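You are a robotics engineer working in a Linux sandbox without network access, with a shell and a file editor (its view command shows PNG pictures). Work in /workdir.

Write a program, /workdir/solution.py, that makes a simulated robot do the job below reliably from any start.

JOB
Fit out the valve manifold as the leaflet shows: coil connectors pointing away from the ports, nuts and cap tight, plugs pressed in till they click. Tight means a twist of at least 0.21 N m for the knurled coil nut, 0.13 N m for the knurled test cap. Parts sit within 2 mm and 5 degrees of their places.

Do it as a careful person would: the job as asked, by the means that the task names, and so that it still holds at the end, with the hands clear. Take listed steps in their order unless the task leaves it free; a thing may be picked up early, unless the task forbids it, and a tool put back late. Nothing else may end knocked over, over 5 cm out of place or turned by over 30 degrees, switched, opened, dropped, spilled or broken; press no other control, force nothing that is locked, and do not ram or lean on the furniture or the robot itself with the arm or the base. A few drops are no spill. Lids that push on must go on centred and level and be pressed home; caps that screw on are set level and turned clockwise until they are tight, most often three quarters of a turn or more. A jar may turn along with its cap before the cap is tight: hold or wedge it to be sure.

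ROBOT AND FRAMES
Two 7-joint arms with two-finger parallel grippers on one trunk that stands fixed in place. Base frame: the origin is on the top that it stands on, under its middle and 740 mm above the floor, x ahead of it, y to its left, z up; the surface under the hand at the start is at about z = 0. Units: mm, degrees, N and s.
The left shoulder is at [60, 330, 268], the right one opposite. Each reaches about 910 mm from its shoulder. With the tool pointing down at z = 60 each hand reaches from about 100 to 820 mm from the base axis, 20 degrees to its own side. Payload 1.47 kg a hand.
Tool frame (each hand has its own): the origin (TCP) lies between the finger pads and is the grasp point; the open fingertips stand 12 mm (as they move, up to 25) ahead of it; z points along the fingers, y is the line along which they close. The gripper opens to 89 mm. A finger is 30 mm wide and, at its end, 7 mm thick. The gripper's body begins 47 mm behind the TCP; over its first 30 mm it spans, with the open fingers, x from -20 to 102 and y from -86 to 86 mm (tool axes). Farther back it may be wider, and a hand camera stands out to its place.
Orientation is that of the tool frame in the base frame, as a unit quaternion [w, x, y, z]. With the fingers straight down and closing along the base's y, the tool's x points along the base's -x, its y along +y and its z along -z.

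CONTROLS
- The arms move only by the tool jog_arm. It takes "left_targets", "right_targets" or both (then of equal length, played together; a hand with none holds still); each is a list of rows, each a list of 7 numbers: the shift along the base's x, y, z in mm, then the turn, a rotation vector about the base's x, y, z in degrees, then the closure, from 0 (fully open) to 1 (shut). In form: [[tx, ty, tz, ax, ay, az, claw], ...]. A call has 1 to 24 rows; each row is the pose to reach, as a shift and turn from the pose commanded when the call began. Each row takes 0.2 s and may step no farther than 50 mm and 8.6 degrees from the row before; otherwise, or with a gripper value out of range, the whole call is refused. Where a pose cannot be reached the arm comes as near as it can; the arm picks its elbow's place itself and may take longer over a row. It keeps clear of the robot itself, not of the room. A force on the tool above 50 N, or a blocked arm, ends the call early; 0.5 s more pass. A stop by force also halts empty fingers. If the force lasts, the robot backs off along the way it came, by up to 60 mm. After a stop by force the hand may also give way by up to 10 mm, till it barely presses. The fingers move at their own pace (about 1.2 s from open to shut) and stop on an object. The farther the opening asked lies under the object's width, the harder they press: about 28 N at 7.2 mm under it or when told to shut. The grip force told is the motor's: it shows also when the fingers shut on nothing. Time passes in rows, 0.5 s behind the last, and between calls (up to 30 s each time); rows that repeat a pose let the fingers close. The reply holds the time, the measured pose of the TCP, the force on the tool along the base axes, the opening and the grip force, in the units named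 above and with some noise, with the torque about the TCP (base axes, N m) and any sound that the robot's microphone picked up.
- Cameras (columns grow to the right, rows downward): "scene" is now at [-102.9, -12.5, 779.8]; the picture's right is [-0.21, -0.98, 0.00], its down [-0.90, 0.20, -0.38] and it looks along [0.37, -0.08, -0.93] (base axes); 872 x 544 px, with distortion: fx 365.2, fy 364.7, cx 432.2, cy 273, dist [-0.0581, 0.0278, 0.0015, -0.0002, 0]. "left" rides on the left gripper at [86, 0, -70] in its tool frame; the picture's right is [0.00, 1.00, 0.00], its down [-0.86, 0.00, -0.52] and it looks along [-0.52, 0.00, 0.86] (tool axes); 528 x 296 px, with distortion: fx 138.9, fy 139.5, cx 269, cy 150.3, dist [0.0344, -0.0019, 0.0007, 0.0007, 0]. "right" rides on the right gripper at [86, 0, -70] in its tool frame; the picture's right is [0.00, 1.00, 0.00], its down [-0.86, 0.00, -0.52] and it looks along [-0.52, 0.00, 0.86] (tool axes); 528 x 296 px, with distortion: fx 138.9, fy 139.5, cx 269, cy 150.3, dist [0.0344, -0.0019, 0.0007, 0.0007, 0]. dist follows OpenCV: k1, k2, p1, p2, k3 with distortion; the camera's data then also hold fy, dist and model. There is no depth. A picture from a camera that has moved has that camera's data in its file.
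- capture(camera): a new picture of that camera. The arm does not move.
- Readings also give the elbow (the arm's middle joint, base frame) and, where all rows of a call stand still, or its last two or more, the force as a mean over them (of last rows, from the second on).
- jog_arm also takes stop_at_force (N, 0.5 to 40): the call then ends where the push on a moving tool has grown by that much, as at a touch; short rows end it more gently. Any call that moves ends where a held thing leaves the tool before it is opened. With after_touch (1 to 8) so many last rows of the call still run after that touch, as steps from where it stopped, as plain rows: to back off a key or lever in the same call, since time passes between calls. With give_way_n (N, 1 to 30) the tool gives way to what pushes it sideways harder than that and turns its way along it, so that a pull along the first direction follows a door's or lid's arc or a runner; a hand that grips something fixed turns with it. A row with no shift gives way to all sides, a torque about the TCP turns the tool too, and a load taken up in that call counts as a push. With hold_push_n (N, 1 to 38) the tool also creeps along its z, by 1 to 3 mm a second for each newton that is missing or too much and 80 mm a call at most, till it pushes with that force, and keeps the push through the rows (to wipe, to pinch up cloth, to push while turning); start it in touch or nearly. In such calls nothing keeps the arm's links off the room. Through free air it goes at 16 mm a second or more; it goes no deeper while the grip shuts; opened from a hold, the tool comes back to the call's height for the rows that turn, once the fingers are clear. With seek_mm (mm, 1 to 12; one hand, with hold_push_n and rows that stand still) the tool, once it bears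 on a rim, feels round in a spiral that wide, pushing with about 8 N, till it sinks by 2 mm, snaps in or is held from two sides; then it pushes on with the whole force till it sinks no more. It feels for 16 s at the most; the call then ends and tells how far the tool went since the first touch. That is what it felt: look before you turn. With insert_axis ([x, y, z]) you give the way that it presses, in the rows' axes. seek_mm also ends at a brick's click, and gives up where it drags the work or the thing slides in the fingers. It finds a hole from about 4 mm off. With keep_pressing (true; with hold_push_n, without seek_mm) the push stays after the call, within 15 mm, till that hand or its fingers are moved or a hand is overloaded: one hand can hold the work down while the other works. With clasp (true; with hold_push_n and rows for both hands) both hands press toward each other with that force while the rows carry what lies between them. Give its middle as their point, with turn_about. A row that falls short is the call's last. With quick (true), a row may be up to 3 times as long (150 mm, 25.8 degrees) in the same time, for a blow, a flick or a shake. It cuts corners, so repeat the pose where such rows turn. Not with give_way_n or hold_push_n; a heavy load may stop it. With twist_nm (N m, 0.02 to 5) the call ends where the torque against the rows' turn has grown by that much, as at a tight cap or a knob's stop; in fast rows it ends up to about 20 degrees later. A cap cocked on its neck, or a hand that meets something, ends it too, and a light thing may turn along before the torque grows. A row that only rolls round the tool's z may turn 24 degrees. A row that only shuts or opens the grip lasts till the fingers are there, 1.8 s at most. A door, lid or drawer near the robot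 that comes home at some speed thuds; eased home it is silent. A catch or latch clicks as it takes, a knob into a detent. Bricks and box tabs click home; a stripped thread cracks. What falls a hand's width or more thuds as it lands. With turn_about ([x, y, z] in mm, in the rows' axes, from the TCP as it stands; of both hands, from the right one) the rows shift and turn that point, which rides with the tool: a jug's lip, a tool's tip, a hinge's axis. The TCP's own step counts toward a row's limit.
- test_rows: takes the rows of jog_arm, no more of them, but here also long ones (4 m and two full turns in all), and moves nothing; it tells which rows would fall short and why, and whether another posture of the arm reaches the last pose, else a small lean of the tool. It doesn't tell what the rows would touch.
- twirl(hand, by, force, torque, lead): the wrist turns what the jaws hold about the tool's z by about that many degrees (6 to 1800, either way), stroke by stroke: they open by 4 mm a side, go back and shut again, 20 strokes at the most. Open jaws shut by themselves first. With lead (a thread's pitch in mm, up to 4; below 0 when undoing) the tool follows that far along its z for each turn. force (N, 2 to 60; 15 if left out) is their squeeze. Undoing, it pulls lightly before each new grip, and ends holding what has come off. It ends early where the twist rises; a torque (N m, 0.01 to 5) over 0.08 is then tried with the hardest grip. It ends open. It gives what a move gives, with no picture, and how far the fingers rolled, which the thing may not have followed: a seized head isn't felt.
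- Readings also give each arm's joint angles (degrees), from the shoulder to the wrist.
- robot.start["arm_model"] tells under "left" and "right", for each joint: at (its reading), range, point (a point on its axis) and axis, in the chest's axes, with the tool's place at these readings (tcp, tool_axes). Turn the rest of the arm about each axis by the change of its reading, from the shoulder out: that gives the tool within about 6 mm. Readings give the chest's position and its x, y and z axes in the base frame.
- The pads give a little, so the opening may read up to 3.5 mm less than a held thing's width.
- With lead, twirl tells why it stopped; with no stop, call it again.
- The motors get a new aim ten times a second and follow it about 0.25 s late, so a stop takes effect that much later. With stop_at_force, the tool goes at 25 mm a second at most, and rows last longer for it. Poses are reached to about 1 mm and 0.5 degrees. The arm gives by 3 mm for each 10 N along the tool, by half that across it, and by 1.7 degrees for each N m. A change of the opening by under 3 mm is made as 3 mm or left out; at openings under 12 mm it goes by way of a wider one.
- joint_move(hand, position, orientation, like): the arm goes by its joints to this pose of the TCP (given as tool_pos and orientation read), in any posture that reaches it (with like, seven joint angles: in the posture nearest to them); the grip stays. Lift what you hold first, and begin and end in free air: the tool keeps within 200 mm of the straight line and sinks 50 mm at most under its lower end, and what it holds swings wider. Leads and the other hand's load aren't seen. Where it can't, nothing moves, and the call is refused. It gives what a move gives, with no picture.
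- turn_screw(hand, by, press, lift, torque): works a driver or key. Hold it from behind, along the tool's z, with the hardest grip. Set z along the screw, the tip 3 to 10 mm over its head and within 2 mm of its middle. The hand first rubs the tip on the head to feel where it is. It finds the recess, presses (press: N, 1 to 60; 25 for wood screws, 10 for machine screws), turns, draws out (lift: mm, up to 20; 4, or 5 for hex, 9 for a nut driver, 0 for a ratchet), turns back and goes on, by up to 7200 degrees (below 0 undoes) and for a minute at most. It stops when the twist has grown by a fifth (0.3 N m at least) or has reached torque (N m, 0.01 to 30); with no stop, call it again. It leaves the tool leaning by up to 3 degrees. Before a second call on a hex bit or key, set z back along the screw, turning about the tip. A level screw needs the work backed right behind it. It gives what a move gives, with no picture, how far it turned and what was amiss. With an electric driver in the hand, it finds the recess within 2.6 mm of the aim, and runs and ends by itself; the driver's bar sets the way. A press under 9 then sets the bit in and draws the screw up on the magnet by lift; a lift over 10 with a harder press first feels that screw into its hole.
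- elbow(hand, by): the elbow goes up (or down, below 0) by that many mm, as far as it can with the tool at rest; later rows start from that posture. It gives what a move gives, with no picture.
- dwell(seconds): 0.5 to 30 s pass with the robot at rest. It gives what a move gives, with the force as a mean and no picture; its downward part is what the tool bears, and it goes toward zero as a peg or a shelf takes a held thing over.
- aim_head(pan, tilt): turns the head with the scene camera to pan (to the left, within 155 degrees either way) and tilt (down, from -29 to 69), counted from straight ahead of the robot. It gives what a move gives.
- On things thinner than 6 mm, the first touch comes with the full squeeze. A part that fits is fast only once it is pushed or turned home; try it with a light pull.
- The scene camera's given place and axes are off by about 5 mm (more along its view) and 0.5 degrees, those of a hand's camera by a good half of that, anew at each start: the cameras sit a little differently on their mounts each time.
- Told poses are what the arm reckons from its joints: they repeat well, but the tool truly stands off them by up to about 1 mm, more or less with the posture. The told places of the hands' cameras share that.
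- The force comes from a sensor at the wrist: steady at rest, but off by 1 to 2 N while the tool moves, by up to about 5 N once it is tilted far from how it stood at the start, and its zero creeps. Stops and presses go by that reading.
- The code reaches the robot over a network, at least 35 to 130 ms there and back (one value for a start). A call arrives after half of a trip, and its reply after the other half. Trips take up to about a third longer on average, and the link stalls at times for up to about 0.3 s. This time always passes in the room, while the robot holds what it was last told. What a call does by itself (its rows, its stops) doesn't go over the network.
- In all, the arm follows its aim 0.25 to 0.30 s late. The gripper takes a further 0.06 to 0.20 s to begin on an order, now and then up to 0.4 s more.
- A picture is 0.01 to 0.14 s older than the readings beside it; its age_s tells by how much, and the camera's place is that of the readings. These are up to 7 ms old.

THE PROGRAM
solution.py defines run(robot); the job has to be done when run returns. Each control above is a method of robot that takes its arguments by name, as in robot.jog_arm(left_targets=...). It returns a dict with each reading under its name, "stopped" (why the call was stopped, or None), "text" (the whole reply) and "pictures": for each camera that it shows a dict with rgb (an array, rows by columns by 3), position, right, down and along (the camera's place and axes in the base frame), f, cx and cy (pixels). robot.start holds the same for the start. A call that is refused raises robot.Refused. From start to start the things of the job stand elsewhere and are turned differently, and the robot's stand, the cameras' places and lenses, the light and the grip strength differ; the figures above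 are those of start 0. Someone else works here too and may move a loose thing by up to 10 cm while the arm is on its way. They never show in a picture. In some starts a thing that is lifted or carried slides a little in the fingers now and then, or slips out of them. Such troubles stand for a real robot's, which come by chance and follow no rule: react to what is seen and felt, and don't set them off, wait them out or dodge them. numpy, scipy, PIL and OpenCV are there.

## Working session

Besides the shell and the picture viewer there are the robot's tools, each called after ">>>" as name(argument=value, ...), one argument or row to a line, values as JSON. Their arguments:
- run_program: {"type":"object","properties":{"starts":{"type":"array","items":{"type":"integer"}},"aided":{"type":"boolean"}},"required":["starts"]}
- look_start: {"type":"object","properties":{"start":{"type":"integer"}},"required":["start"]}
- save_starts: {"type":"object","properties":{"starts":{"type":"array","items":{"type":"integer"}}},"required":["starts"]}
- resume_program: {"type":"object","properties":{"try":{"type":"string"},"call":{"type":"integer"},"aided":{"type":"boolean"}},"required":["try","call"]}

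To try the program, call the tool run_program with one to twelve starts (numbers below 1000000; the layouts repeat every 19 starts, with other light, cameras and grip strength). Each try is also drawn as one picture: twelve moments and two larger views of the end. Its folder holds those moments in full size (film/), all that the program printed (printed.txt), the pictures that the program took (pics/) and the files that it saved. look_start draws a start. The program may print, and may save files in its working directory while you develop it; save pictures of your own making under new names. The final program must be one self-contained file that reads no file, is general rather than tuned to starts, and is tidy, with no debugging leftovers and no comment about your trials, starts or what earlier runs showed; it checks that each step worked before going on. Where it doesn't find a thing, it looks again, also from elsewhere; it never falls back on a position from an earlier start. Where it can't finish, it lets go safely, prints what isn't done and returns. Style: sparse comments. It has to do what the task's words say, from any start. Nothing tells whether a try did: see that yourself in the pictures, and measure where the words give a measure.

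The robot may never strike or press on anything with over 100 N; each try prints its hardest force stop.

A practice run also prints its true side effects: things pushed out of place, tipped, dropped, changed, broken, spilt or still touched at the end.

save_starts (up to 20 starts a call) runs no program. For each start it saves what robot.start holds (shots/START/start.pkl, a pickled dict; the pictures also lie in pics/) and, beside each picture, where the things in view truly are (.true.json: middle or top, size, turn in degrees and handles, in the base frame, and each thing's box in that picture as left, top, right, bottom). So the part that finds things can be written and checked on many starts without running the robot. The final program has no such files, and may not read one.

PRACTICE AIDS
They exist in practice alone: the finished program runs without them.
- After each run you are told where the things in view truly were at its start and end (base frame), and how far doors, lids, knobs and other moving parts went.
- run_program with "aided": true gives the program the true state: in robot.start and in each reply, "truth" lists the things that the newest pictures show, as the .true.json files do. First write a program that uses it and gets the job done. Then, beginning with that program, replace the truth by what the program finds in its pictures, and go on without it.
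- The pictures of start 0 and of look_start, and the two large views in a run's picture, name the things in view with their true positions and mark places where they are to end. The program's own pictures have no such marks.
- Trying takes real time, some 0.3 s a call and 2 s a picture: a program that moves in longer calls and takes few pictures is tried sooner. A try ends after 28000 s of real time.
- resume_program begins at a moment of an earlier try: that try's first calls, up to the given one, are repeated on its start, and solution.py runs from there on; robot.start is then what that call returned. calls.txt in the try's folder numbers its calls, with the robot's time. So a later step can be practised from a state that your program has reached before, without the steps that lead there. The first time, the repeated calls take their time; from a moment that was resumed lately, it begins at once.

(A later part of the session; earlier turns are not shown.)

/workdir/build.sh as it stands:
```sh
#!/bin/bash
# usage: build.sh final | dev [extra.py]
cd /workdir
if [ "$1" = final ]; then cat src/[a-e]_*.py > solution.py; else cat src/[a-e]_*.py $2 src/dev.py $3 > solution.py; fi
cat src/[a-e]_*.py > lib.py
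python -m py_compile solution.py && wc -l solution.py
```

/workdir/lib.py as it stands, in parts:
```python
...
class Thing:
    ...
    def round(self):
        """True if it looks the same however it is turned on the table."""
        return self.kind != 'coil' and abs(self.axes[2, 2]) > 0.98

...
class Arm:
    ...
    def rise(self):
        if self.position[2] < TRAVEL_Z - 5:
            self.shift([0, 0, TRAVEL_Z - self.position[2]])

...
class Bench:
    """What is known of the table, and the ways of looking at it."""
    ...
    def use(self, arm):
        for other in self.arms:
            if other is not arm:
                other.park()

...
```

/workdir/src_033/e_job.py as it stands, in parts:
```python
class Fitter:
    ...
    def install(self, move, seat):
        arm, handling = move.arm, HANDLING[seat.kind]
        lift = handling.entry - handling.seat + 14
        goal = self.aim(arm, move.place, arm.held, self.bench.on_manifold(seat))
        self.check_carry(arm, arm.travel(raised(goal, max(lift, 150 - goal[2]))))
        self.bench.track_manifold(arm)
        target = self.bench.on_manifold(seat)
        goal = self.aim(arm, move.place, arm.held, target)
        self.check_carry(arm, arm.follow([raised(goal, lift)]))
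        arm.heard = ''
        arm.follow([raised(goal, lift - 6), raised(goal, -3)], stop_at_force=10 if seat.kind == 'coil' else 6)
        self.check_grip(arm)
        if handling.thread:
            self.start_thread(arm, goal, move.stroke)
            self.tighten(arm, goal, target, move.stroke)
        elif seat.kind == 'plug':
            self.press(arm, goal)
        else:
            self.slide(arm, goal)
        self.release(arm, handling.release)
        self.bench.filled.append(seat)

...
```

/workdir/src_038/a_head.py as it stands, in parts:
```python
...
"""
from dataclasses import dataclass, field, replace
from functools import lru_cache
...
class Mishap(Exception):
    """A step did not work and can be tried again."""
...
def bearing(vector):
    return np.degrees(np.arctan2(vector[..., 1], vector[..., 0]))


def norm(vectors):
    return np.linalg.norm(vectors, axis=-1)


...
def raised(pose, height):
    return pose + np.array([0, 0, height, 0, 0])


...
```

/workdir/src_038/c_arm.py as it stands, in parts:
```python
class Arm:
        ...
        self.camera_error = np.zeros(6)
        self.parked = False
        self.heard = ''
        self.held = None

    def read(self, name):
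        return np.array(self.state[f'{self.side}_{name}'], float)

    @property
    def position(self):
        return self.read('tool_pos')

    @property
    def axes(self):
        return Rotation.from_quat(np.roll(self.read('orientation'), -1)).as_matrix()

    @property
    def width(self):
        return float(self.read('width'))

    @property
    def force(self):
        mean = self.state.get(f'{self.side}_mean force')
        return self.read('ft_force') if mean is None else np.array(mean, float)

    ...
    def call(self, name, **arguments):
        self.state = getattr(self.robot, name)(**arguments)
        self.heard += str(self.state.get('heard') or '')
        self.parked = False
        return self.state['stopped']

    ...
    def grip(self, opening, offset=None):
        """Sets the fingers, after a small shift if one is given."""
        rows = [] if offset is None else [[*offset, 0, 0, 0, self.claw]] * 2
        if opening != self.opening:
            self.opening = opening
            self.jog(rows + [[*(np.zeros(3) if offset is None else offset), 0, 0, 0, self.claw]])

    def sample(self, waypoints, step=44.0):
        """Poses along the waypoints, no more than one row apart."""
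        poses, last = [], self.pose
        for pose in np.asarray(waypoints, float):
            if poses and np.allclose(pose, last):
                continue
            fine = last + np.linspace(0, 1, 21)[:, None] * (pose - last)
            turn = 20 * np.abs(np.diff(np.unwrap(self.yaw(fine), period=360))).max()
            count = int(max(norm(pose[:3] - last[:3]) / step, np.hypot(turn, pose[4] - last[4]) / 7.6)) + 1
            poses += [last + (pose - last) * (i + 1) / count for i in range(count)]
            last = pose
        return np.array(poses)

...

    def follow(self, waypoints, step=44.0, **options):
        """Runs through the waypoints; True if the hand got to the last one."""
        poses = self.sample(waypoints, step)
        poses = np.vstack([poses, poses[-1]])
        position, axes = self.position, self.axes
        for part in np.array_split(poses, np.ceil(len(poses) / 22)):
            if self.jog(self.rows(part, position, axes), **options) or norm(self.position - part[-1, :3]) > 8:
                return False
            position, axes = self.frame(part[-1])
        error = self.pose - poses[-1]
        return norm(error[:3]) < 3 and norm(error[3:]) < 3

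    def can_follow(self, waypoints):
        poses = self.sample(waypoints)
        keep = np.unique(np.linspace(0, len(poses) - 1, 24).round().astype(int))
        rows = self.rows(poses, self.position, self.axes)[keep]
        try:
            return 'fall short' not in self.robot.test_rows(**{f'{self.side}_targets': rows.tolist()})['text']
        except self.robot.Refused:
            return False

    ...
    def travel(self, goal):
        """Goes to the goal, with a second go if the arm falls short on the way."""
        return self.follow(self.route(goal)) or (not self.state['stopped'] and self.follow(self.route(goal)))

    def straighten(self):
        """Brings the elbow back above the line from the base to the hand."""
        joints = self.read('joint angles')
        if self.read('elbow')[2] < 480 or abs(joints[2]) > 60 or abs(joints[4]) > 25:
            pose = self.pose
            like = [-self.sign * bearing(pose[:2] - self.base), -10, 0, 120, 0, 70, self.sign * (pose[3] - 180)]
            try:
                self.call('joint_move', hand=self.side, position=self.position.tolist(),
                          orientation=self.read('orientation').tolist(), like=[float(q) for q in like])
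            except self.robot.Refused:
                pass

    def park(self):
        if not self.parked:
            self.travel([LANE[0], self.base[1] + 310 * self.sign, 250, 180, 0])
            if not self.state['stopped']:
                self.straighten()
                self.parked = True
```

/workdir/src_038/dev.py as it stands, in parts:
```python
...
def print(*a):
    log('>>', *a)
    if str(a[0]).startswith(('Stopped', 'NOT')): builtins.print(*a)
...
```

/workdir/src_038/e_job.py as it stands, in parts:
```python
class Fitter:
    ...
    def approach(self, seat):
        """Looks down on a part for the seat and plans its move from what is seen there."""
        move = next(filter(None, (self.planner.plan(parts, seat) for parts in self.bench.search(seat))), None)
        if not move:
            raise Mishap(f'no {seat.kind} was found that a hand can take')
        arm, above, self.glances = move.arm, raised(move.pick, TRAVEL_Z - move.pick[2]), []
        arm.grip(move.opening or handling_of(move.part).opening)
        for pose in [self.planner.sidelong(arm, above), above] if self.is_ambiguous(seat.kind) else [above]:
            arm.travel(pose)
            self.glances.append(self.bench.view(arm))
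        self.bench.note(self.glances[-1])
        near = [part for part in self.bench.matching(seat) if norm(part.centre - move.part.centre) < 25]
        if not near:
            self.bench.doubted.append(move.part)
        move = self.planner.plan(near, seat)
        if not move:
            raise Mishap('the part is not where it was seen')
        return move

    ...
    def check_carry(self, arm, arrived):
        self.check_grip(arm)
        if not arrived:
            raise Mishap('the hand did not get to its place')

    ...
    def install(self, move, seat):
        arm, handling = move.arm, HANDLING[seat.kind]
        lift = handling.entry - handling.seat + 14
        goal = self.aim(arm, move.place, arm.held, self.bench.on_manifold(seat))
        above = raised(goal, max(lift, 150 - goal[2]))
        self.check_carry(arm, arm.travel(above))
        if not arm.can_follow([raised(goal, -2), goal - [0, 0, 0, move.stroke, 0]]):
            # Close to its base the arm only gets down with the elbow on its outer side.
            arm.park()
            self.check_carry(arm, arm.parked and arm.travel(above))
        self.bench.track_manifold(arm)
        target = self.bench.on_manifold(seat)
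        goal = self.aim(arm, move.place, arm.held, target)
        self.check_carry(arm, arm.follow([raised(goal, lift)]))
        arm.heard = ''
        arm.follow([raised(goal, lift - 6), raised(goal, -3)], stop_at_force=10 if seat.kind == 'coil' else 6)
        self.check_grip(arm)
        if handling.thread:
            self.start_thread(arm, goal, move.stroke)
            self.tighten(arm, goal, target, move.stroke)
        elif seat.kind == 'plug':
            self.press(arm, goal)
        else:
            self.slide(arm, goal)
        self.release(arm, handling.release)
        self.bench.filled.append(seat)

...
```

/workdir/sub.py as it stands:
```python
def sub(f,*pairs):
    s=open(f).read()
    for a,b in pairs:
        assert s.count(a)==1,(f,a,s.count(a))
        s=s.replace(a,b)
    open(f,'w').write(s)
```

```bash
cd /workdir && grep -n 'step=' src/*.py | cut -c1-140; cat > e2.py <<'EOF'
from sub import sub
sub('src/c_arm.py',
('''    @property
    def load(self):
''','''    @property
    def contorted(self):
        """True if the elbow is not above the line from the base to the hand."""
        joints = self.read('joint angles')
        return self.read('elbow')[2] < 480 or abs(joints[2]) > 60 or abs(joints[4]) > 25

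    @property
    def load(self):
'''),
('''        """Brings the elbow back above the line from the base to the hand."""
        joints = self.read('joint angles')
        if self.read('elbow')[2] < 480 or abs(joints[2]) > 60 or abs(joints[4]) > 25:
            pose = self.pose
            like = [-self.sign * bearing(pose[:2] - self.base), -10, 0, 120, 0, 70, self.sign * (pose[3] - 180)]
            try:
                self.call('joint_move', hand=self.side, position=self.position.tolist(),
                          orientation=self.read('orientation').tolist(), like=[float(q) for q in like])
            except self.robot.Refused:
                pass
''','''        pose = self.pose
        like = [-self.sign * bearing(pose[:2] - self.base), -10, 0, 120, 0, 70, self.sign * (pose[3] - 180)]
        with suppress(self.robot.Refused):
            self.call('joint_move', hand=self.side, position=self.position.tolist(),
                      orientation=self.read('orientation').tolist(), like=[float(q) for q in like])
'''),
('''            if not self.state['stopped']:
                self.straighten()
                self.parked = True
''','''            if self.contorted and not self.state['stopped']:
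                self.straighten()
            self.parked = True
'''),
('def sample(self, waypoints, step=44.0):','def sample(self, waypoints):'),
('norm(pose[:3] - last[:3]) / step,','norm(pose[:3] - last[:3]) / 44,'),
('def follow(self, waypoints, step=44.0, **options):','def follow(self, waypoints, **options):'),
('self.sample(waypoints, step)','self.sample(waypoints)'))
sub('src/a_head.py',('from dataclasses','from contextlib import suppress\nfrom dataclasses'))
sub('src/e_job.py',
('''        above = raised(goal, max(lift, 150 - goal[2]))
        self.check_carry(arm, arm.travel(above))
        if not arm.can_follow([raised(goal, -2), goal - [0, 0, 0, move.stroke, 0]]):
            # Close to its base the arm only gets down with the elbow on its outer side.
            arm.park()
            self.check_carry(arm, arm.parked and arm.travel(above))
''','''        self.check_carry(arm, arm.travel(raised(goal, max(lift, 150 - goal[2]))))
        if arm.sign * (arm.read('elbow')[1] - arm.base[1]) < -120 and not arm.can_follow([goal]):
            raise Mishap("the head's mast is in the elbow's way")
'''),
('''        """Looks down on a part for the seat and plans its move from what is seen there."""
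''','''        """Looks down on a part for the seat and plans its move from what is seen there."""
        for arm in self.bench.arms:
            if arm.contorted:
                arm.park()
'''))
EOF
python e2.py; cat > x6.py <<'EOF'

def run(robot):
    b = Bench(robot); b.use(None); arm = b.arms[0]
    def show(tag): builtins.print(tag, arm.pose.round(0), arm.read('joint angles').round(), arm.read('elbow').round(), arm.contorted, arm.state.get('stopped'))
    goal = np.array([188.4, 339, 66.1, 180, -12]); arm.grip(30)
    for pick in ([85.6, -53, 75, 221.7, -12], [83, -52, 75, 193.9, -12], [222.5, 57.8, 75, 180, -12], [263, -40, 75, 152, -12]):
        pick = np.array(pick, float)
        arm.travel(raised(pick, 100)); arm.travel(pick); show('pick')
        arm.travel(raised(goal, 84)); show('over'); builtins.print(arm.can_follow([goal]), arm.can_follow([raised(goal, -3)]))
        arm.park(); show('park')
EOF
./build.sh dev x6.py
```

```text
src/c_arm.py:80:    def shift(self, offset, step=45.0, **options):
src/c_arm.py:86:    def turn(self, angle, pivot=None, step=23.5, **options):
src/c_arm.py:100:    def sample(self, waypoints, step=44.0):
src/c_arm.py:121:    def follow(self, waypoints, step=44.0, **options):
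src/e_job.py:160:            arm.shift([0, 0, -2], step=1)
src/e_job.py:211:            elif arm.turn(-50, pivot, step=2.5, twist_nm=handling.torque + reserve):
1609 solution.py
```

>>> run_program(
  starts=[63],
)

```text
start 63: the program ran to its end; ended at 89 s after 35 calls; force stops 0; side effects: none; picture: runs/039_start63/film.png
truly, at the start (base frame, mm): solenoid coil middle [136.0, 654.0, 22.0], turned 126.0 degrees; solenoid coil middle [251.0, 617.0, 22.0], turned -38.0 degrees; solenoid coil middle [9.0, 488.0, 22.0], turned 103.0 degrees; knurled coil nut middle [5.0, 125.0, 8.0], turned 125.0 degrees; knurled coil nut middle [95.0, 232.0, 8.0], turned -162.0 degrees; knurled coil nut middle [190.0, 9.0, 8.0], turned 93.0 degrees; knurled test cap middle [337.0, 446.0, 10.0], turned -6.0 degrees; port plug middle [344.0, 84.0, 12.0], turned 19.0 degrees; port plug middle [81.0, -50.0, 12.0], turned 40.0 degrees; port plug middle [262.0, -38.0, 12.0], turned 58.0 degrees; port plug middle [340.0, 388.0, 12.0], turned -48.0 degrees; leaflet middle [544.0, 323.0, 133.0], turned -87.0 degrees; valve manifold middle [215.0, 300.0, 50.0], turned -90.0 degrees
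truly, at the end (base frame, mm): solenoid coil middle [136.0, 654.0, 22.0], turned 126.0 degrees; solenoid coil middle [251.0, 617.0, 22.0], turned -38.0 degrees; solenoid coil middle [9.0, 488.0, 22.0], turned 103.0 degrees; knurled coil nut middle [5.0, 125.0, 8.0], turned 125.0 degrees; knurled coil nut middle [95.0, 232.0, 8.0], turned -162.0 degrees; knurled coil nut middle [190.0, 9.0, 8.0], turned 93.0 degrees; knurled test cap middle [337.0, 446.0, 10.0], turned -6.0 degrees; port plug middle [344.0, 84.0, 12.0], turned 19.0 degrees; port plug middle [81.0, -50.0, 12.0], turned 40.0 degrees; port plug middle [262.0, -38.0, 12.0], turned 58.0 degrees; port plug middle [340.0, 388.0, 12.0], turned -48.0 degrees; box of nitrile gloves middle [570.0, 830.0, 33.0], turned -84.0 degrees; leaflet middle [544.0, 323.0, 133.0], turned -87.0 degrees; valve manifold middle [215.0, 300.0, 50.0], turned -90.0 degrees
pick [ 86. -52.  75. 222. -12.] [-25. -19. 107. 136.  32.  54.  14.] [-16. 239. 541.] True None
over [187. 339. 150. 180. -12.] [-24. -69.  20. 173.  15.  87. -17.] [-166.  209.  419.] True None
True True
park [320. 640. 250. 180.   0.] [-60. -13.   9. 127.   2.  66.  -2.] [ 59. 310. 565.] False None
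pick [ 83. -52.  75. 194. -12.] [ 18.  17.  68. 135. -17.  52.  26.] [146. 251. 542.] True None
over [188. 340. 150. 180. -12.] [-23. -68.  18. 173.  14.  87. -16.] [-167.  216.  422.] True None
True True
park [320. 640. 250. 180.   0.] [-56. -13.   6. 127.   2.  66.  -2.] [ 56. 313. 565.] False None
pick [222.  57.  75. 180. -12.] [-12. -13.  73. 148.  16.  50. -13.] [ 20. 270. 557.] True None
over [188. 339. 150. 180. -12.] [-25. -69.  21. 172.  16.  87. -18.] [-163.  204.  420.] True None
True True
park [320. 640. 250. 180.  -0.] [-61. -13.  10. 127.   3.  66.  -2.] [ 60. 311. 565.] False None
pick [263. -40.  75. 152. -12.] [  5.  25.  61. 126. -32.  58.  -2.] [202. 271. 523.] True None
over [189. 340. 150. 180. -12.] [-28. -70.  23. 172.  18.  88. -21.] [-158.  190.  415.] True None
True True
park [320. 640. 250. 180.  -0.] [-66. -14.  15. 127.   4.  66.  -3.] [ 64. 307. 565.] False None
```

```bash
cd /workdir && cat > x6.py <<'EOF'

def run(robot):
    b = Bench(robot); b.use(None); arm = b.arms[0]
    def show(tag): builtins.print(tag, arm.pose.round(0), arm.read('joint angles').round(), arm.read('elbow').round(), arm.state.get('stopped'))
    arm.grip(15)
    for pick, goal in (([85.6, -53, 75, 221.7, -12], [185, 338, 66.1, 180, -12]), ([222.5, 57.8, 75, 180, -12], [186.4, 339, 66.1, 180, -12]),
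                       ([348, 81, 75, 180, -12], [186, 375, 66.1, 180, -12]), ([263, -40, 75, 152, -12], [185, 259, 66.1, 153, -12]), ([340, 390, 75, 180, -12], [185, 338, 66.1, 180, -12])):
        pick, goal = np.array(pick, float), np.array(goal, float)
        arm.travel(raised(pick, 100)); arm.travel(pick)
        arm.travel(raised(goal, 84)); show('over'); builtins.print(arm.can_follow([goal]), arm.can_follow([raised(goal, -3)]))
        arm.follow([raised(goal, 22.5)]); arm.follow([raised(goal, 16.5), raised(goal, -3)], stop_at_force=6); show('down')
        arm.rise(); arm.park()
EOF
./build.sh dev x6.py
```

```text
1611 solution.py
```

>>> run_program(
  starts=[63],
)

```text
start 63: the program ran to its end; ended at 133 s after 58 calls; force stops 0; side effects: none; picture: runs/040_start63/film.png
truly, at the start (base frame, mm): solenoid coil middle [136.0, 654.0, 22.0], turned 126.0 degrees; solenoid coil middle [251.0, 617.0, 22.0], turned -38.0 degrees; solenoid coil middle [9.0, 488.0, 22.0], turned 103.0 degrees; knurled coil nut middle [5.0, 125.0, 8.0], turned 125.0 degrees; knurled coil nut middle [95.0, 232.0, 8.0], turned -162.0 degrees; knurled coil nut middle [190.0, 9.0, 8.0], turned 93.0 degrees; knurled test cap middle [337.0, 446.0, 10.0], turned -6.0 degrees; port plug middle [344.0, 84.0, 12.0], turned 19.0 degrees; port plug middle [81.0, -50.0, 12.0], turned 40.0 degrees; port plug middle [262.0, -38.0, 12.0], turned 58.0 degrees; port plug middle [340.0, 388.0, 12.0], turned -48.0 degrees; leaflet middle [544.0, 323.0, 133.0], turned -87.0 degrees; valve manifold middle [215.0, 300.0, 50.0], turned -90.0 degrees
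truly, at the end (base frame, mm): solenoid coil middle [136.0, 654.0, 22.0], turned 126.0 degrees; solenoid coil middle [251.0, 617.0, 22.0], turned -38.0 degrees; solenoid coil middle [9.0, 488.0, 22.0], turned 103.0 degrees; knurled coil nut middle [5.0, 125.0, 8.0], turned 125.0 degrees; knurled coil nut middle [95.0, 232.0, 8.0], turned -162.0 degrees; knurled coil nut middle [190.0, 9.0, 8.0], turned 93.0 degrees; knurled test cap middle [337.0, 446.0, 10.0], turned -6.0 degrees; port plug middle [344.0, 84.0, 12.0], turned 19.0 degrees; port plug middle [81.0, -50.0, 12.0], turned 40.0 degrees; port plug middle [262.0, -38.0, 12.0], turned 58.0 degrees; port plug middle [340.0, 388.0, 12.0], turned -48.0 degrees; box of nitrile gloves middle [570.0, 830.0, 33.0], turned -84.0 degrees; leaflet middle [544.0, 323.0, 133.0], turned -87.0 degrees; valve manifold middle [215.0, 300.0, 50.0], turned -90.0 degrees
over [184. 338. 150. 180. -12.] [-23. -70.  19. 173.  15.  88. -17.] [-171.  213.  415.] None
True True
down [185. 339.  63. 180. -12.] [ 39. -85. -66. 180. -58.  94.  43.] [-134.  551.  314.] None
over [186. 339. 150. 180. -12.] [-19. -67.  15. 173.  11.  86. -12.] [-173.  236.  428.] None
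True True
down [187. 339.  63. 180. -12.] [ 40. -85. -67. 179. -59.  94.  43.] [-131.  553.  314.] None
over [186. 374. 150. 180. -12.] [-30. -64.  10. 172.   8.  84.  -8.] [-146.  203.  441.] None
True True
down [186. 376.  63. 180. -12.] [ 10. -60. -46. 181. -40.  70.  27.] [-167.  407.  445.] None
over [186. 259. 150. 153. -12.] [ 10. -66.  26. 171.  16.  83. -41.] [-190.  351.  428.] None
True True
down [185. 259.  63. 153. -12.] [ 53. -50. -27. 181. -28.  62.  -2.] [-38. 501. 491.] None
over [185. 339. 150. 179. -12.] [-17. -68.  14. 173.  10.  86. -12.] [-177.  243.  426.] None
True True
down [186. 338.  63. 180. -12.] [ 41. -87. -68. 179. -60.  96.  45.] [-128.  559.  301.] None
```

```bash
cd /workdir && ./build.sh dev && cp -r src src_041
```

```text
1599 solution.py
```

>>> run_program(
  starts=[63,83,84,85,86,87,88,89,90,91,92,93],
)

```text
start 63: the program ran to its end; ended at 1086 s after 442 calls; force stops 0; side effects: none; picture: runs/041_start63/film.png
truly, at the start (base frame, mm): solenoid coil middle [136.0, 654.0, 22.0], turned 126.0 degrees; solenoid coil middle [251.0, 617.0, 22.0], turned -38.0 degrees; solenoid coil middle [9.0, 488.0, 22.0], turned 103.0 degrees; knurled coil nut middle [5.0, 125.0, 8.0], turned 125.0 degrees; knurled coil nut middle [95.0, 232.0, 8.0], turned -162.0 degrees; knurled coil nut middle [190.0, 9.0, 8.0], turned 93.0 degrees; knurled test cap middle [337.0, 446.0, 10.0], turned -6.0 degrees; port plug middle [344.0, 84.0, 12.0], turned 19.0 degrees; port plug middle [81.0, -50.0, 12.0], turned 40.0 degrees; port plug middle [262.0, -38.0, 12.0], turned 58.0 degrees; port plug middle [340.0, 388.0, 12.0], turned -48.0 degrees; leaflet middle [544.0, 323.0, 133.0], turned -87.0 degrees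; valve manifold middle [215.0, 300.0, 50.0], turned -90.0 degrees
truly, at the end (base frame, mm): solenoid coil middle [251.0, 238.0, 65.0], turned -90.0 degrees; solenoid coil middle [251.0, 299.0, 65.0], turned -90.0 degrees; solenoid coil middle [251.0, 362.0, 65.0], turned -90.0 degrees; knurled coil nut middle [241.0, 300.0, 95.0], turned -71.0 degrees; knurled coil nut middle [241.0, 238.0, 95.0], turned -43.0 degrees; knurled coil nut middle [241.0, 362.0, 95.0], turned -120.0 degrees; knurled test cap middle [183.0, 300.0, 61.0], turned -34.0 degrees; port plug middle [183.0, 261.0, 38.0], turned 90.0 degrees; port plug middle [183.0, 226.0, 38.0], turned -85.0 degrees; box of nitrile gloves middle [570.0, 830.0, 33.0], turned -84.0 degrees; leaflet middle [544.0, 323.0, 133.0], turned -87.0 degrees; valve manifold middle [215.0, 300.0, 50.0], turned -90.0 degrees

start 83: the program ran to its end; ended at 838 s after 370 calls; force stops 0; side effects: none; picture: runs/041_start83/film.png
truly, at the start (base frame, mm): solenoid coil middle [90.0, -94.0, 22.0], turned -92.0 degrees; solenoid coil middle [441.0, 79.0, 22.0], turned 1.0 degrees; solenoid coil middle [365.0, 125.0, 22.0], turned -48.0 degrees; knurled coil nut middle [324.0, -538.0, 8.0], turned 150.0 degrees; knurled coil nut middle [387.0, -161.0, 8.0], turned -95.0 degrees; knurled coil nut middle [426.0, -260.0, 8.0], turned -115.0 degrees; knurled test cap middle [331.0, 209.0, 10.0], turned 129.0 degrees; port plug middle [160.0, -142.0, 12.0], turned -65.0 degrees; port plug middle [386.0, -353.0, 12.0], turned -116.0 degrees; port plug middle [295.0, -309.0, 12.0], turned 62.0 degrees; port plug middle [59.0, -159.0, 12.0], turned -166.0 degrees; valve manifold middle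 [265.0, -150.0, 50.0], turned -90.0 degrees; leaflet middle [577.0, -182.0, 133.0], turned -93.0 degrees; insulating tape middle [600.0, -700.0, 10.0], turned -90.0 degrees
truly, at the end (base frame, mm): solenoid coil middle [300.0, -212.0, 65.0], turned -90.0 degrees; solenoid coil middle [301.0, -150.0, 65.0], turned -90.0 degrees; solenoid coil middle [300.0, -88.0, 65.0], turned -90.0 degrees; knurled coil nut middle [291.0, -212.0, 95.0], turned -76.0 degrees; knurled coil nut middle [291.0, -88.0, 95.0], turned 38.0 degrees; knurled coil nut middle [291.0, -150.0, 95.0], turned -99.0 degrees; knurled test cap middle [233.0, -150.0, 61.0], turned 112.0 degrees; port plug middle [233.0, -76.0, 38.0], turned -72.0 degrees; port plug middle [233.0, -111.0, 38.0], turned -60.0 degrees; port plug middle [233.0, -189.0, 38.0], turned 96.0 degrees; port plug middle [233.0, -224.0, 38.0], turned -99.0 degrees; insulating tape middle [600.0, -700.0, 10.0], turned -90.0 degrees

start 84: the program ran to its end; ended at 1012 s after 430 calls; force stops 0; side effects: none; picture: runs/041_start84/film.png
truly, at the start (base frame, mm): solenoid coil middle [225.0, -311.0, 22.0], turned 49.0 degrees; solenoid coil middle [249.0, 299.0, 22.0], turned 134.0 degrees; solenoid coil middle [376.0, 76.0, 22.0], turned 15.0 degrees; knurled coil nut middle [309.0, -474.0, 8.0], turned 26.0 degrees; knurled coil nut middle [323.0, -269.0, 8.0], turned 129.0 degrees; knurled coil nut middle [429.0, -149.0, 8.0], turned -142.0 degrees; knurled test cap middle [434.0, -14.0, 10.0], turned -68.0 degrees; port plug middle [372.0, -74.0, 12.0], turned -15.0 degrees; port plug middle [476.0, -419.0, 12.0], turned 30.0 degrees; port plug middle [403.0, -214.0, 12.0],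 turned -137.0 degrees; port plug middle [423.0, -80.0, 12.0], turned -157.0 degrees; leaflet middle [583.0, -133.0, 133.0], turned -91.0 degrees; valve manifold middle [265.0, -100.0, 50.0], turned -90.0 degrees; insulating tape middle [600.0, -650.0, 10.0], turned -90.0 degrees
truly, at the end (base frame, mm): solenoid coil middle [300.0, -162.0, 65.0], turned -90.0 degrees; solenoid coil middle [300.0, -100.0, 65.0], turned -91.0 degrees; solenoid coil middle [300.0, -38.0, 65.0], turned -91.0 degrees; knurled coil nut middle [291.0, -162.0, 95.0], turned 49.0 degrees; knurled coil nut middle [291.0, -38.0, 95.0], turned -119.0 degrees; knurled coil nut middle [291.0, -100.0, 95.0], turned -136.0 degrees; knurled test cap middle [233.0, -100.0, 61.0], turned 138.0 degrees; port plug middle [233.0, -26.0, 38.0], turned -26.0 degrees; port plug middle [233.0, -61.0, 38.0], turned 99.0 degrees; port plug middle [233.0, -139.0, 38.0], turned -179.0 degrees; port plug middle [233.0, -174.0, 38.0], turned 141.0 degrees; insulating tape middle [600.0, -650.0, 10.0], turned -90.0 degrees; box of nitrile gloves middle [620.0, 430.0, 33.0], turned -84.0 degrees

start 85: the program ran to its end; ended at 957 s after 389 calls; force stops 1, the hardest at 53 N; side effects: none; picture: runs/041_start85/film.png
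truly, at the start (base frame, mm): solenoid coil middle [319.0, 322.0, 22.0], turned 24.0 degrees; solenoid coil middle [117.0, 70.0, 22.0], turned 96.0 degrees; solenoid coil middle [424.0, 304.0, 22.0], turned -49.0 degrees; knurled coil nut middle [274.0, -173.0, 8.0], turned 149.0 degrees; knurled coil nut middle [442.0, 60.0, 8.0], turned -136.0 degrees; knurled coil nut middle [89.0, -143.0, 8.0], turned -98.0 degrees; knurled test cap middle [164.0, 193.0, 10.0], turned -84.0 degrees; port plug middle [305.0, -228.0, 12.0], turned 154.0 degrees; port plug middle [108.0, -14.0, 12.0], turned -132.0 degrees; port plug middle [355.0, -312.0, 12.0], turned 27.0 degrees; port plug middle [141.0, -205.0, 12.0], turned 132.0 degrees; leaflet middle [599.0, 158.0, 133.0], turned -89.0 degrees; valve manifold middle [265.0, 50.0, 50.0], turned -90.0 degrees; box of nitrile gloves middle [620.0, 580.0, 33.0], turned -84.0 degrees
truly, at the end (base frame, mm): solenoid coil middle [301.0, 112.0, 65.0], turned -90.0 degrees; solenoid coil middle [301.0, 50.0, 65.0], turned -90.0 degrees; solenoid coil middle [301.0, -12.0, 65.0], turned -91.0 degrees; knurled coil nut middle [291.0, 112.0, 95.0], turned -120.0 degrees; knurled coil nut middle [291.0, 50.0, 95.0], turned 46.0 degrees; knurled coil nut middle [291.0, -12.0, 95.0], turned -55.0 degrees; knurled test cap middle [233.0, 50.0, 61.0], turned -25.0 degrees; port plug middle [233.0, 124.0, 38.0], turned 171.0 degrees; port plug middle [233.0, 89.0, 38.0], turned -133.0 degrees; port plug middle [233.0, 11.0, 38.0], turned 85.0 degrees; port plug middle [233.0, -24.0, 38.0], turned -154.0 degrees; box of nitrile gloves middle [620.0, 580.0, 33.0], turned -84.0 degrees; insulating tape middle [600.0, -500.0, 10.0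], turned -90.0 degrees

start 86: the program ran to its end; ended at 1045 s after 422 calls; force stops 0; side effects: none; picture: runs/041_start86/film.png
truly, at the start (base frame, mm): solenoid coil middle [429.0, 340.0, 22.0], turned -24.0 degrees; solenoid coil middle [26.0, 99.0, 22.0], turned 142.0 degrees; solenoid coil middle [405.0, 197.0, 22.0], turned -60.0 degrees; knurled coil nut middle [52.0, -192.0, 8.0], turned 22.0 degrees; knurled coil nut middle [385.0, -364.0, 8.0], turned -4.0 degrees; knurled coil nut middle [225.0, -369.0, 8.0], turned 165.0 degrees; knurled test cap middle [192.0, 274.0, 10.0], turned 167.0 degrees; port plug middle [401.0, -73.0, 12.0], turned -21.0 degrees; port plug middle [264.0, -216.0, 12.0], turned -116.0 degrees; port plug middle [316.0, -419.0, 12.0], turned -54.0 degrees; port plug middle [350.0, -277.0, 12.0], turned -126.0 degrees; leaflet middle [587.0, -58.0, 133.0], turned -94.0 degrees; valve manifold middle [265.0, -50.0, 50.0], turned -90.0 degrees; box of nitrile gloves middle [620.0, 480.0, 33.0], turned -84.0 degrees
truly, at the end (base frame, mm): solenoid coil middle [300.0, 12.0, 65.0], turned -90.0 degrees; solenoid coil middle [301.0, -50.0, 65.0], turned -89.0 degrees; solenoid coil middle [300.0, -112.0, 65.0], turned -90.0 degrees; knurled coil nut middle [291.0, -112.0, 95.0], turned 28.0 degrees; knurled coil nut middle [291.0, 12.0, 95.0], turned 129.0 degrees; knurled coil nut middle [291.0, -50.0, 95.0], turned -62.0 degrees; knurled test cap middle [233.0, -50.0, 61.0], turned -159.0 degrees; port plug middle [233.0, 24.0, 38.0], turned -17.0 degrees; port plug middle [233.0, -11.0, 38.0], turned -109.0 degrees; port plug middle [233.0, -124.0, 38.0], turned 15.0 degrees; port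 plug middle [233.0, -89.0, 38.0], turned -115.0 degrees; insulating tape middle [600.0, -600.0, 10.0], turned -90.0 degrees; box of nitrile gloves middle [620.0, 480.0, 33.0], turned -84.0 degrees

start 87: the program ran to its end; ended at 990 s after 404 calls; force stops 0; side effects: none; picture: runs/041_start87/film.png
truly, at the start (base frame, mm): solenoid coil middle [102.0, 150.0, 22.0], turned -56.0 degrees; solenoid coil middle [300.0, 254.0, 22.0], turned -29.0 degrees; solenoid coil middle [213.0, 453.0, 22.0], turned 131.0 degrees; knurled coil nut middle [285.0, -162.0, 8.0], turned 120.0 degrees; knurled coil nut middle [88.0, -232.0, 8.0], turned 152.0 degrees; knurled coil nut middle [388.0, -256.0, 8.0], turned -105.0 degrees; knurled test cap middle [397.0, 217.0, 10.0], turned -24.0 degrees; port plug middle [91.0, -75.0, 12.0], turned -165.0 degrees; port plug middle [232.0, -220.0, 12.0], turned -113.0 degrees; port plug middle [429.0, -181.0, 12.0], turned 173.0 degrees; port plug middle [42.0, -135.0, 12.0], turned 125.0 degrees; leaflet middle [589.0, 106.0, 133.0], turned -88.0 degrees; valve manifold middle [265.0, 50.0, 50.0], turned -90.0 degrees
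truly, at the end (base frame, mm): solenoid coil middle [301.0, 112.0, 65.0], turned -90.0 degrees; solenoid coil middle [301.0, 50.0, 65.0], turned -91.0 degrees; solenoid coil middle [301.0, -12.0, 65.0], turned -90.0 degrees; knurled coil nut middle [291.0, 50.0, 95.0], turned -156.0 degrees; knurled coil nut middle [291.0, -12.0, 95.0], turned -154.0 degrees; knurled coil nut middle [291.0, 112.0, 95.0], turned -31.0 degrees; knurled test cap middle [233.0, 50.0, 61.0], turned -10.0 degrees; port plug middle [233.0, 124.0, 38.0], turned -25.0 degrees; port plug middle [233.0, 89.0, 38.0], turned -52.0 degrees; port plug middle [233.0, 11.0, 38.0], turned 165.0 degrees; port plug middle [233.0, -24.0, 38.0], turned 90.0 degrees; box of nitrile gloves middle [620.0, 580.0, 33.0], turned -84.0 degrees; insulating tape middle [600.0, -500.0, 10.0], turned -90.0 degrees

start 88: the program ran to its end; ended at 950 s after 380 calls; force stops 0; side effects: none; picture: runs/041_start88/film.png
truly, at the start (base frame, mm): solenoid coil middle [385.0, 163.0, 22.0], turned -61.0 degrees; solenoid coil middle [382.0, 310.0, 22.0], turned -153.0 degrees; solenoid coil middle [291.0, -126.0, 22.0], turned -55.0 degrees; knurled coil nut middle [154.0, 141.0, 8.0], turned 138.0 degrees; knurled coil nut middle [438.0, -88.0, 8.0], turned 177.0 degrees; knurled coil nut middle [346.0, -288.0, 8.0], turned 7.0 degrees; knurled test cap middle [362.0, 386.0, 10.0], turned 22.0 degrees; port plug middle [115.0, 16.0, 12.0], turned 174.0 degrees; port plug middle [440.0, -139.0, 12.0], turned 36.0 degrees; port plug middle [43.0, -175.0, 12.0], turned -151.0 degrees; port plug middle [434.0, 42.0, 12.0], turned 118.0 degrees; leaflet middle [584.0, 50.0, 133.0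], turned -90.0 degrees; valve manifold middle [265.0, 50.0, 50.0], turned -90.0 degrees
truly, at the end (base frame, mm): solenoid coil middle [300.0, -12.0, 65.0], turned -89.0 degrees; solenoid coil middle [300.0, 50.0, 65.0], turned -90.0 degrees; solenoid coil middle [301.0, 112.0, 65.0], turned -90.0 degrees; knurled coil nut middle [291.0, -12.0, 95.0], turned -142.0 degrees; knurled coil nut middle [291.0, 50.0, 95.0], turned -123.0 degrees; knurled coil nut middle [291.0, 112.0, 95.0], turned 133.0 degrees; knurled test cap middle [233.0, 50.0, 61.0], turned 23.0 degrees; port plug middle [233.0, 124.0, 38.0], turned 35.0 degrees; port plug middle [233.0, 89.0, 38.0], turned 78.0 degrees; port plug middle [233.0, -24.0, 38.0], turned -103.0 degrees; port plug middle [233.0, 11.0, 38.0], turned -108.0 degrees; box of nitrile gloves middle [620.0, 580.0, 33.0], turned -84.0 degrees; insulating tape middle [600.0, -500.0, 10.0], turned -90.0 degrees

start 89: the program ran to its end; ended at 1031 s after 422 calls; force stops 0; side effects: none; picture: runs/041_start89/film.png
truly, at the start (base frame, mm): solenoid coil middle [407.0, 353.0, 22.0], turned -130.0 degrees; solenoid coil middle [77.0, 527.0, 22.0], turned -158.0 degrees; solenoid coil middle [120.0, 140.0, 22.0], turned -175.0 degrees; knurled coil nut middle [279.0, 59.0, 8.0], turned -136.0 degrees; knurled coil nut middle [382.0, -26.0, 8.0], turned -100.0 degrees; knurled coil nut middle [161.0, -24.0, 8.0], turned 23.0 degrees; knurled test cap middle [413.0, 290.0, 10.0], turned -122.0 degrees; port plug middle [416.0, 37.0, 12.0], turned -101.0 degrees; port plug middle [228.0, 4.0, 12.0], turned 78.0 degrees; port plug middle [37.0, 98.0, 12.0], turned 96.0 degrees; port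 plug middle [409.0, 115.0, 12.0], turned -117.0 degrees; leaflet middle [581.0, 226.0, 133.0], turned -92.0 degrees; valve manifold middle [265.0, 250.0, 50.0], turned -90.0 degrees
truly, at the end (base frame, mm): solenoid coil middle [300.0, 312.0, 65.0], turned -90.0 degrees; solenoid coil middle [300.0, 250.0, 65.0], turned -90.0 degrees; solenoid coil middle [300.0, 188.0, 65.0], turned -90.0 degrees; knurled coil nut middle [291.0, 312.0, 95.0], turned -33.0 degrees; knurled coil nut middle [291.0, 250.0, 95.0], turned -4.0 degrees; knurled coil nut middle [291.0, 188.0, 95.0], turned -148.0 degrees; knurled test cap middle [233.0, 250.0, 61.0], turned -120.0 degrees; port plug middle [233.0, 324.0, 38.0], turned -22.0 degrees; port plug middle [233.0, 289.0, 38.0], turned 71.0 degrees; port plug middle [233.0, 176.0, 38.0], turned 94.0 degrees; port plug middle [233.0, 211.0, 38.0], turned -64.0 degrees; box of nitrile gloves middle [620.0, 780.0, 33.0], turned -84.0 degrees

start 90: the program ran to its end; ended at 1063 s after 428 calls; force stops 0; side effects: none; picture: runs/041_start90/film.png
truly, at the start (base frame, mm): solenoid coil middle [397.0, 162.0, 22.0], turned -22.0 degrees; solenoid coil middle [217.0, 223.0, 22.0], turned 115.0 degrees; solenoid coil middle [102.0, -13.0, 22.0], turned 175.0 degrees; knurled coil nut middle [129.0, -267.0, 8.0], turned 177.0 degrees; knurled coil nut middle [380.0, -14.0, 8.0], turned 10.0 degrees; knurled coil nut middle [83.0, -154.0, 8.0], turned 29.0 degrees; knurled test cap middle [331.0, 218.0, 10.0], turned 100.0 degrees; port plug middle [241.0, -200.0, 12.0], turned -8.0 degrees; port plug middle [365.0, -82.0, 12.0], turned 94.0 degrees; port plug middle [172.0, -158.0, 12.0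], turned 29.0 degrees; port plug middle [218.0, -108.0, 12.0], turned 49.0 degrees; leaflet middle [588.0, 91.0, 133.0], turned -87.0 degrees; valve manifold middle [265.0, 50.0, 50.0], turned -90.0 degrees
truly, at the end (base frame, mm): solenoid coil middle [301.0, 112.0, 65.0], turned -92.0 degrees; solenoid coil middle [301.0, 50.0, 65.0], turned -89.0 degrees; solenoid coil middle [301.0, -12.0, 65.0], turned -90.0 degrees; knurled coil nut middle [291.0, -12.0, 95.0], turned -112.0 degrees; knurled coil nut middle [291.0, 112.0, 95.0], turned 86.0 degrees; knurled coil nut middle [291.0, 50.0, 95.0], turned 82.0 degrees; knurled test cap middle [233.0, 50.0, 61.0], turned 102.0 degrees; port plug middle [233.0, 124.0, 38.0], turned 25.0 degrees; port plug middle [233.0, 89.0, 38.0], turned 109.0 degrees; port plug middle [233.0, -24.0, 38.0], turned 41.0 degrees; port plug middle [233.0, 11.0, 38.0], turned 57.0 degrees; box of nitrile gloves middle [620.0, 580.0, 33.0], turned -84.0 degrees; insulating tape middle [600.0, -500.0, 10.0], turned -90.0 degrees

start 91: the program ran to its end; ended at 1256 s after 500 calls; force stops 0; side effects: none; picture: runs/041_start91/film.png
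truly, at the start (base frame, mm): solenoid coil middle [251.0, 314.0, 22.0], turned 69.0 degrees; solenoid coil middle [338.0, 531.0, 22.0], turned 173.0 degrees; solenoid coil middle [414.0, 175.0, 22.0], turned -88.0 degrees; knurled coil nut middle [84.0, -32.0, 8.0], turned 130.0 degrees; knurled coil nut middle [194.0, -239.0, 8.0], turned 41.0 degrees; knurled coil nut middle [107.0, -149.0, 8.0], turned -146.0 degrees; knurled test cap middle [324.0, 303.0, 10.0], turned -79.0 degrees; port plug middle [203.0, -108.0, 12.0], turned -109.0 degrees; port plug middle [409.0, 76.0, 12.0], turned -84.0 degrees; port plug middle [306.0, -18.0, 12.0], turned 140.0 degrees; port plug middle [118.0, 25.0, 12.0], turned 72.0 degrees; leaflet middle [600.0, 151.0, 133.0], turned -88.0 degrees; box of nitrile gloves middle [620.0, 680.0, 33.0], turned -84.0 degrees; valve manifold middle [265.0, 150.0, 50.0], turned -90.0 degrees
truly, at the end (base frame, mm): solenoid coil middle [300.0, 212.0, 65.0], turned -90.0 degrees; solenoid coil middle [300.0, 150.0, 65.0], turned -90.0 degrees; solenoid coil middle [300.0, 88.0, 65.0], turned -90.0 degrees; knurled coil nut middle [291.0, 88.0, 95.0], turned -157.0 degrees; knurled coil nut middle [291.0, 150.0, 95.0], turned 147.0 degrees; knurled coil nut middle [291.0, 212.0, 95.0], turned -88.0 degrees; knurled test cap middle [233.0, 150.0, 61.0], turned -68.0 degrees; port plug middle [233.0, 224.0, 38.0], turned -69.0 degrees; port plug middle [233.0, 189.0, 38.0], turned -48.0 degrees; port plug middle [233.0, 111.0, 38.0], turned 143.0 degrees; port plug middle [233.0, 76.0, 38.0], turned -45.0 degrees; box of nitrile gloves middle [620.0, 680.0, 33.0], turned -84.0 degrees; insulating tape middle [600.0, -400.0, 10.0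], turned -90.0 degrees

start 92: the program ran to its end; ended at 954 s after 387 calls; force stops 0; side effects: none; picture: runs/041_start92/film.png
truly, at the start (base frame, mm): solenoid coil middle [241.0, 382.0, 22.0], turned 33.0 degrees; solenoid coil middle [510.0, 328.0, 22.0], turned -97.0 degrees; knurled coil nut middle [401.0, 56.0, 8.0], turned 6.0 degrees; knurled coil nut middle [144.0, -116.0, 8.0], turned -158.0 degrees; knurled coil nut middle [394.0, 9.0, 8.0], turned -94.0 degrees; knurled test cap middle [397.0, 426.0, 10.0], turned -30.0 degrees; port plug middle [144.0, 178.0, 12.0], turned 29.0 degrees; port plug middle [292.0, -111.0, 12.0], turned 155.0 degrees; port plug middle [380.0, 129.0, 12.0], turned 129.0 degrees; port plug middle [371.0, 298.0, 12.0], turned -81.0 degrees; leaflet middle [553.0, 45.0, 133.0], turned -89.0 degrees; valve manifold middle [265.0, 150.0, 50.0], turned -90.0 degrees; box of nitrile gloves middle [620.0, 680.0, 33.0], turned -84.0 degrees
truly, at the end (base frame, mm): solenoid coil middle [301.0, 88.0, 65.0], turned -90.0 degrees; solenoid coil middle [300.0, 149.0, 65.0], turned -90.0 degrees; solenoid coil middle [301.0, 211.0, 65.0], turned -91.0 degrees; knurled coil nut middle [291.0, 150.0, 95.0], turned -99.0 degrees; knurled coil nut middle [291.0, 88.0, 95.0], turned -81.0 degrees; knurled coil nut middle [291.0, 212.0, 95.0], turned 139.0 degrees; knurled test cap middle [233.0, 150.0, 61.0], turned -58.0 degrees; port plug middle [233.0, 224.0, 38.0], turned -6.0 degrees; port plug middle [233.0, 189.0, 38.0], turned 175.0 degrees; port plug middle [233.0, 76.0, 38.0], turned 92.0 degrees; port plug middle [233.0, 111.0, 38.0], turned -123.0 degrees; box of nitrile gloves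 middle [620.0, 680.0, 33.0], turned -84.0 degrees; insulating tape middle [600.0, -400.0, 10.0], turned -90.0 degrees

start 93: the program ran to its end; ended at 985 s after 408 calls; force stops 0; side effects: none; picture: runs/041_start93/film.png
truly, at the start (base frame, mm): solenoid coil middle [302.0, 127.0, 22.0], turned -10.0 degrees; solenoid coil middle [100.0, 205.0, 22.0], turned -103.0 degrees; solenoid coil middle [367.0, 217.0, 22.0], turned -26.0 degrees; knurled coil nut middle [125.0, -1.0, 8.0], turned 2.0 degrees; knurled coil nut middle [201.0, -223.0, 8.0], turned -11.0 degrees; knurled coil nut middle [383.0, -223.0, 8.0], turned -5.0 degrees; knurled test cap middle [371.0, -29.0, 10.0], turned -13.0 degrees; port plug middle [260.0, -326.0, 12.0], turned 13.0 degrees; port plug middle [417.0, -160.0, 12.0], turned 87.0 degrees; port plug middle [392.0, -92.0, 12.0], turned 125.0 degrees; port plug middle [330.0, -364.0, 12.0], turned -151.0 degrees; leaflet middle [567.0, -58.0, 133.0], turned -90.0 degrees; valve manifold middle [265.0, -50.0, 50.0], turned -90.0 degrees; insulating tape middle [600.0, -600.0, 10.0], turned -90.0 degrees
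truly, at the end (base frame, mm): solenoid coil middle [300.0, -112.0, 65.0], turned -90.0 degrees; solenoid coil middle [301.0, -50.0, 65.0], turned -90.0 degrees; solenoid coil middle [300.0, 12.0, 65.0], turned -90.0 degrees; knurled coil nut middle [291.0, -112.0, 95.0], turned 63.0 degrees; knurled coil nut middle [291.0, -50.0, 95.0], turned 120.0 degrees; knurled coil nut middle [291.0, 12.0, 95.0], turned 103.0 degrees; knurled test cap middle [233.0, -50.0, 61.0], turned 48.0 degrees; port plug middle [233.0, 24.0, 38.0], turned 53.0 degrees; port plug middle [233.0, -11.0, 38.0], turned -113.0 degrees; port plug middle [233.0, -89.0, 38.0], turned 179.0 degrees; port plug middle [233.0, -124.0, 38.0], turned -94.0 degrees; insulating tape middle [600.0, -600.0, 10.0], turned -90.0 degrees; box of nitrile gloves middle [620.0, 480.0, 33.0], turned -84.0 degrees
```

```bash
cd /workdir && cat build.sh && ./build.sh final && wc -l solution.py && awk 'length>120' solution.py | wc -l && grep -n "open(\|imwrite\|print(\|pickle\|json\|import " solution.py
```

```text
#!/bin/bash
# usage: build.sh final | dev [extra.py]
cd /workdir
if [ "$1" = final ]; then cat src/[a-e]_*.py > solution.py; else cat src/[a-e]_*.py $2 src/dev.py $3 > solution.py; fi
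cat src/[a-e]_*.py > lib.py
python -m py_compile solution.py && wc -l solution.py
1533 solution.py
1533 solution.py
0
6:from contextlib import suppress
7:from dataclasses import dataclass, field, replace
8:from functools import lru_cache
9:from itertools import product
11:import cv2
12:import numpy as np
13:from scipy.ndimage import map_coordinates
14:from scipy.optimize import least_squares
15:from scipy.spatial.transform import Rotation
1532:        print(f'Stopped: {failure}. Not done:', ', '.join(f'{colour} {kind}' for kind, colour, _ in steps))
```

```bash
cd /workdir && ls runs | tail -30; for d in runs/041_start*; do echo $d $(grep -c MISHAP $d/out.txt 2>/dev/null) $(wc -l < $d/calls.txt); done
```

```text
035_start70
035_start71
036_start63
037_start63
038_start63
038_start72
038_start73
038_start74
038_start75
038_start76
038_start77
038_start78
038_start79
038_start80
038_start81
038_start82
039_start63
040_start63
041_start63
041_start83
041_start84
041_start85
041_start86
041_start87
041_start88
041_start89
041_start90
041_start91
041_start92
041_start93
runs/041_start63 0 442
runs/041_start83 1 370
runs/041_start84 2 430
runs/041_start85 0 389
runs/041_start86 1 422
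runs/041_start87 1 404
runs/041_start88 0 380
runs/041_start89 1 422
runs/041_start90 1 428
runs/041_start91 2 500
runs/041_start92 1 387
runs/041_start93 2 408
```

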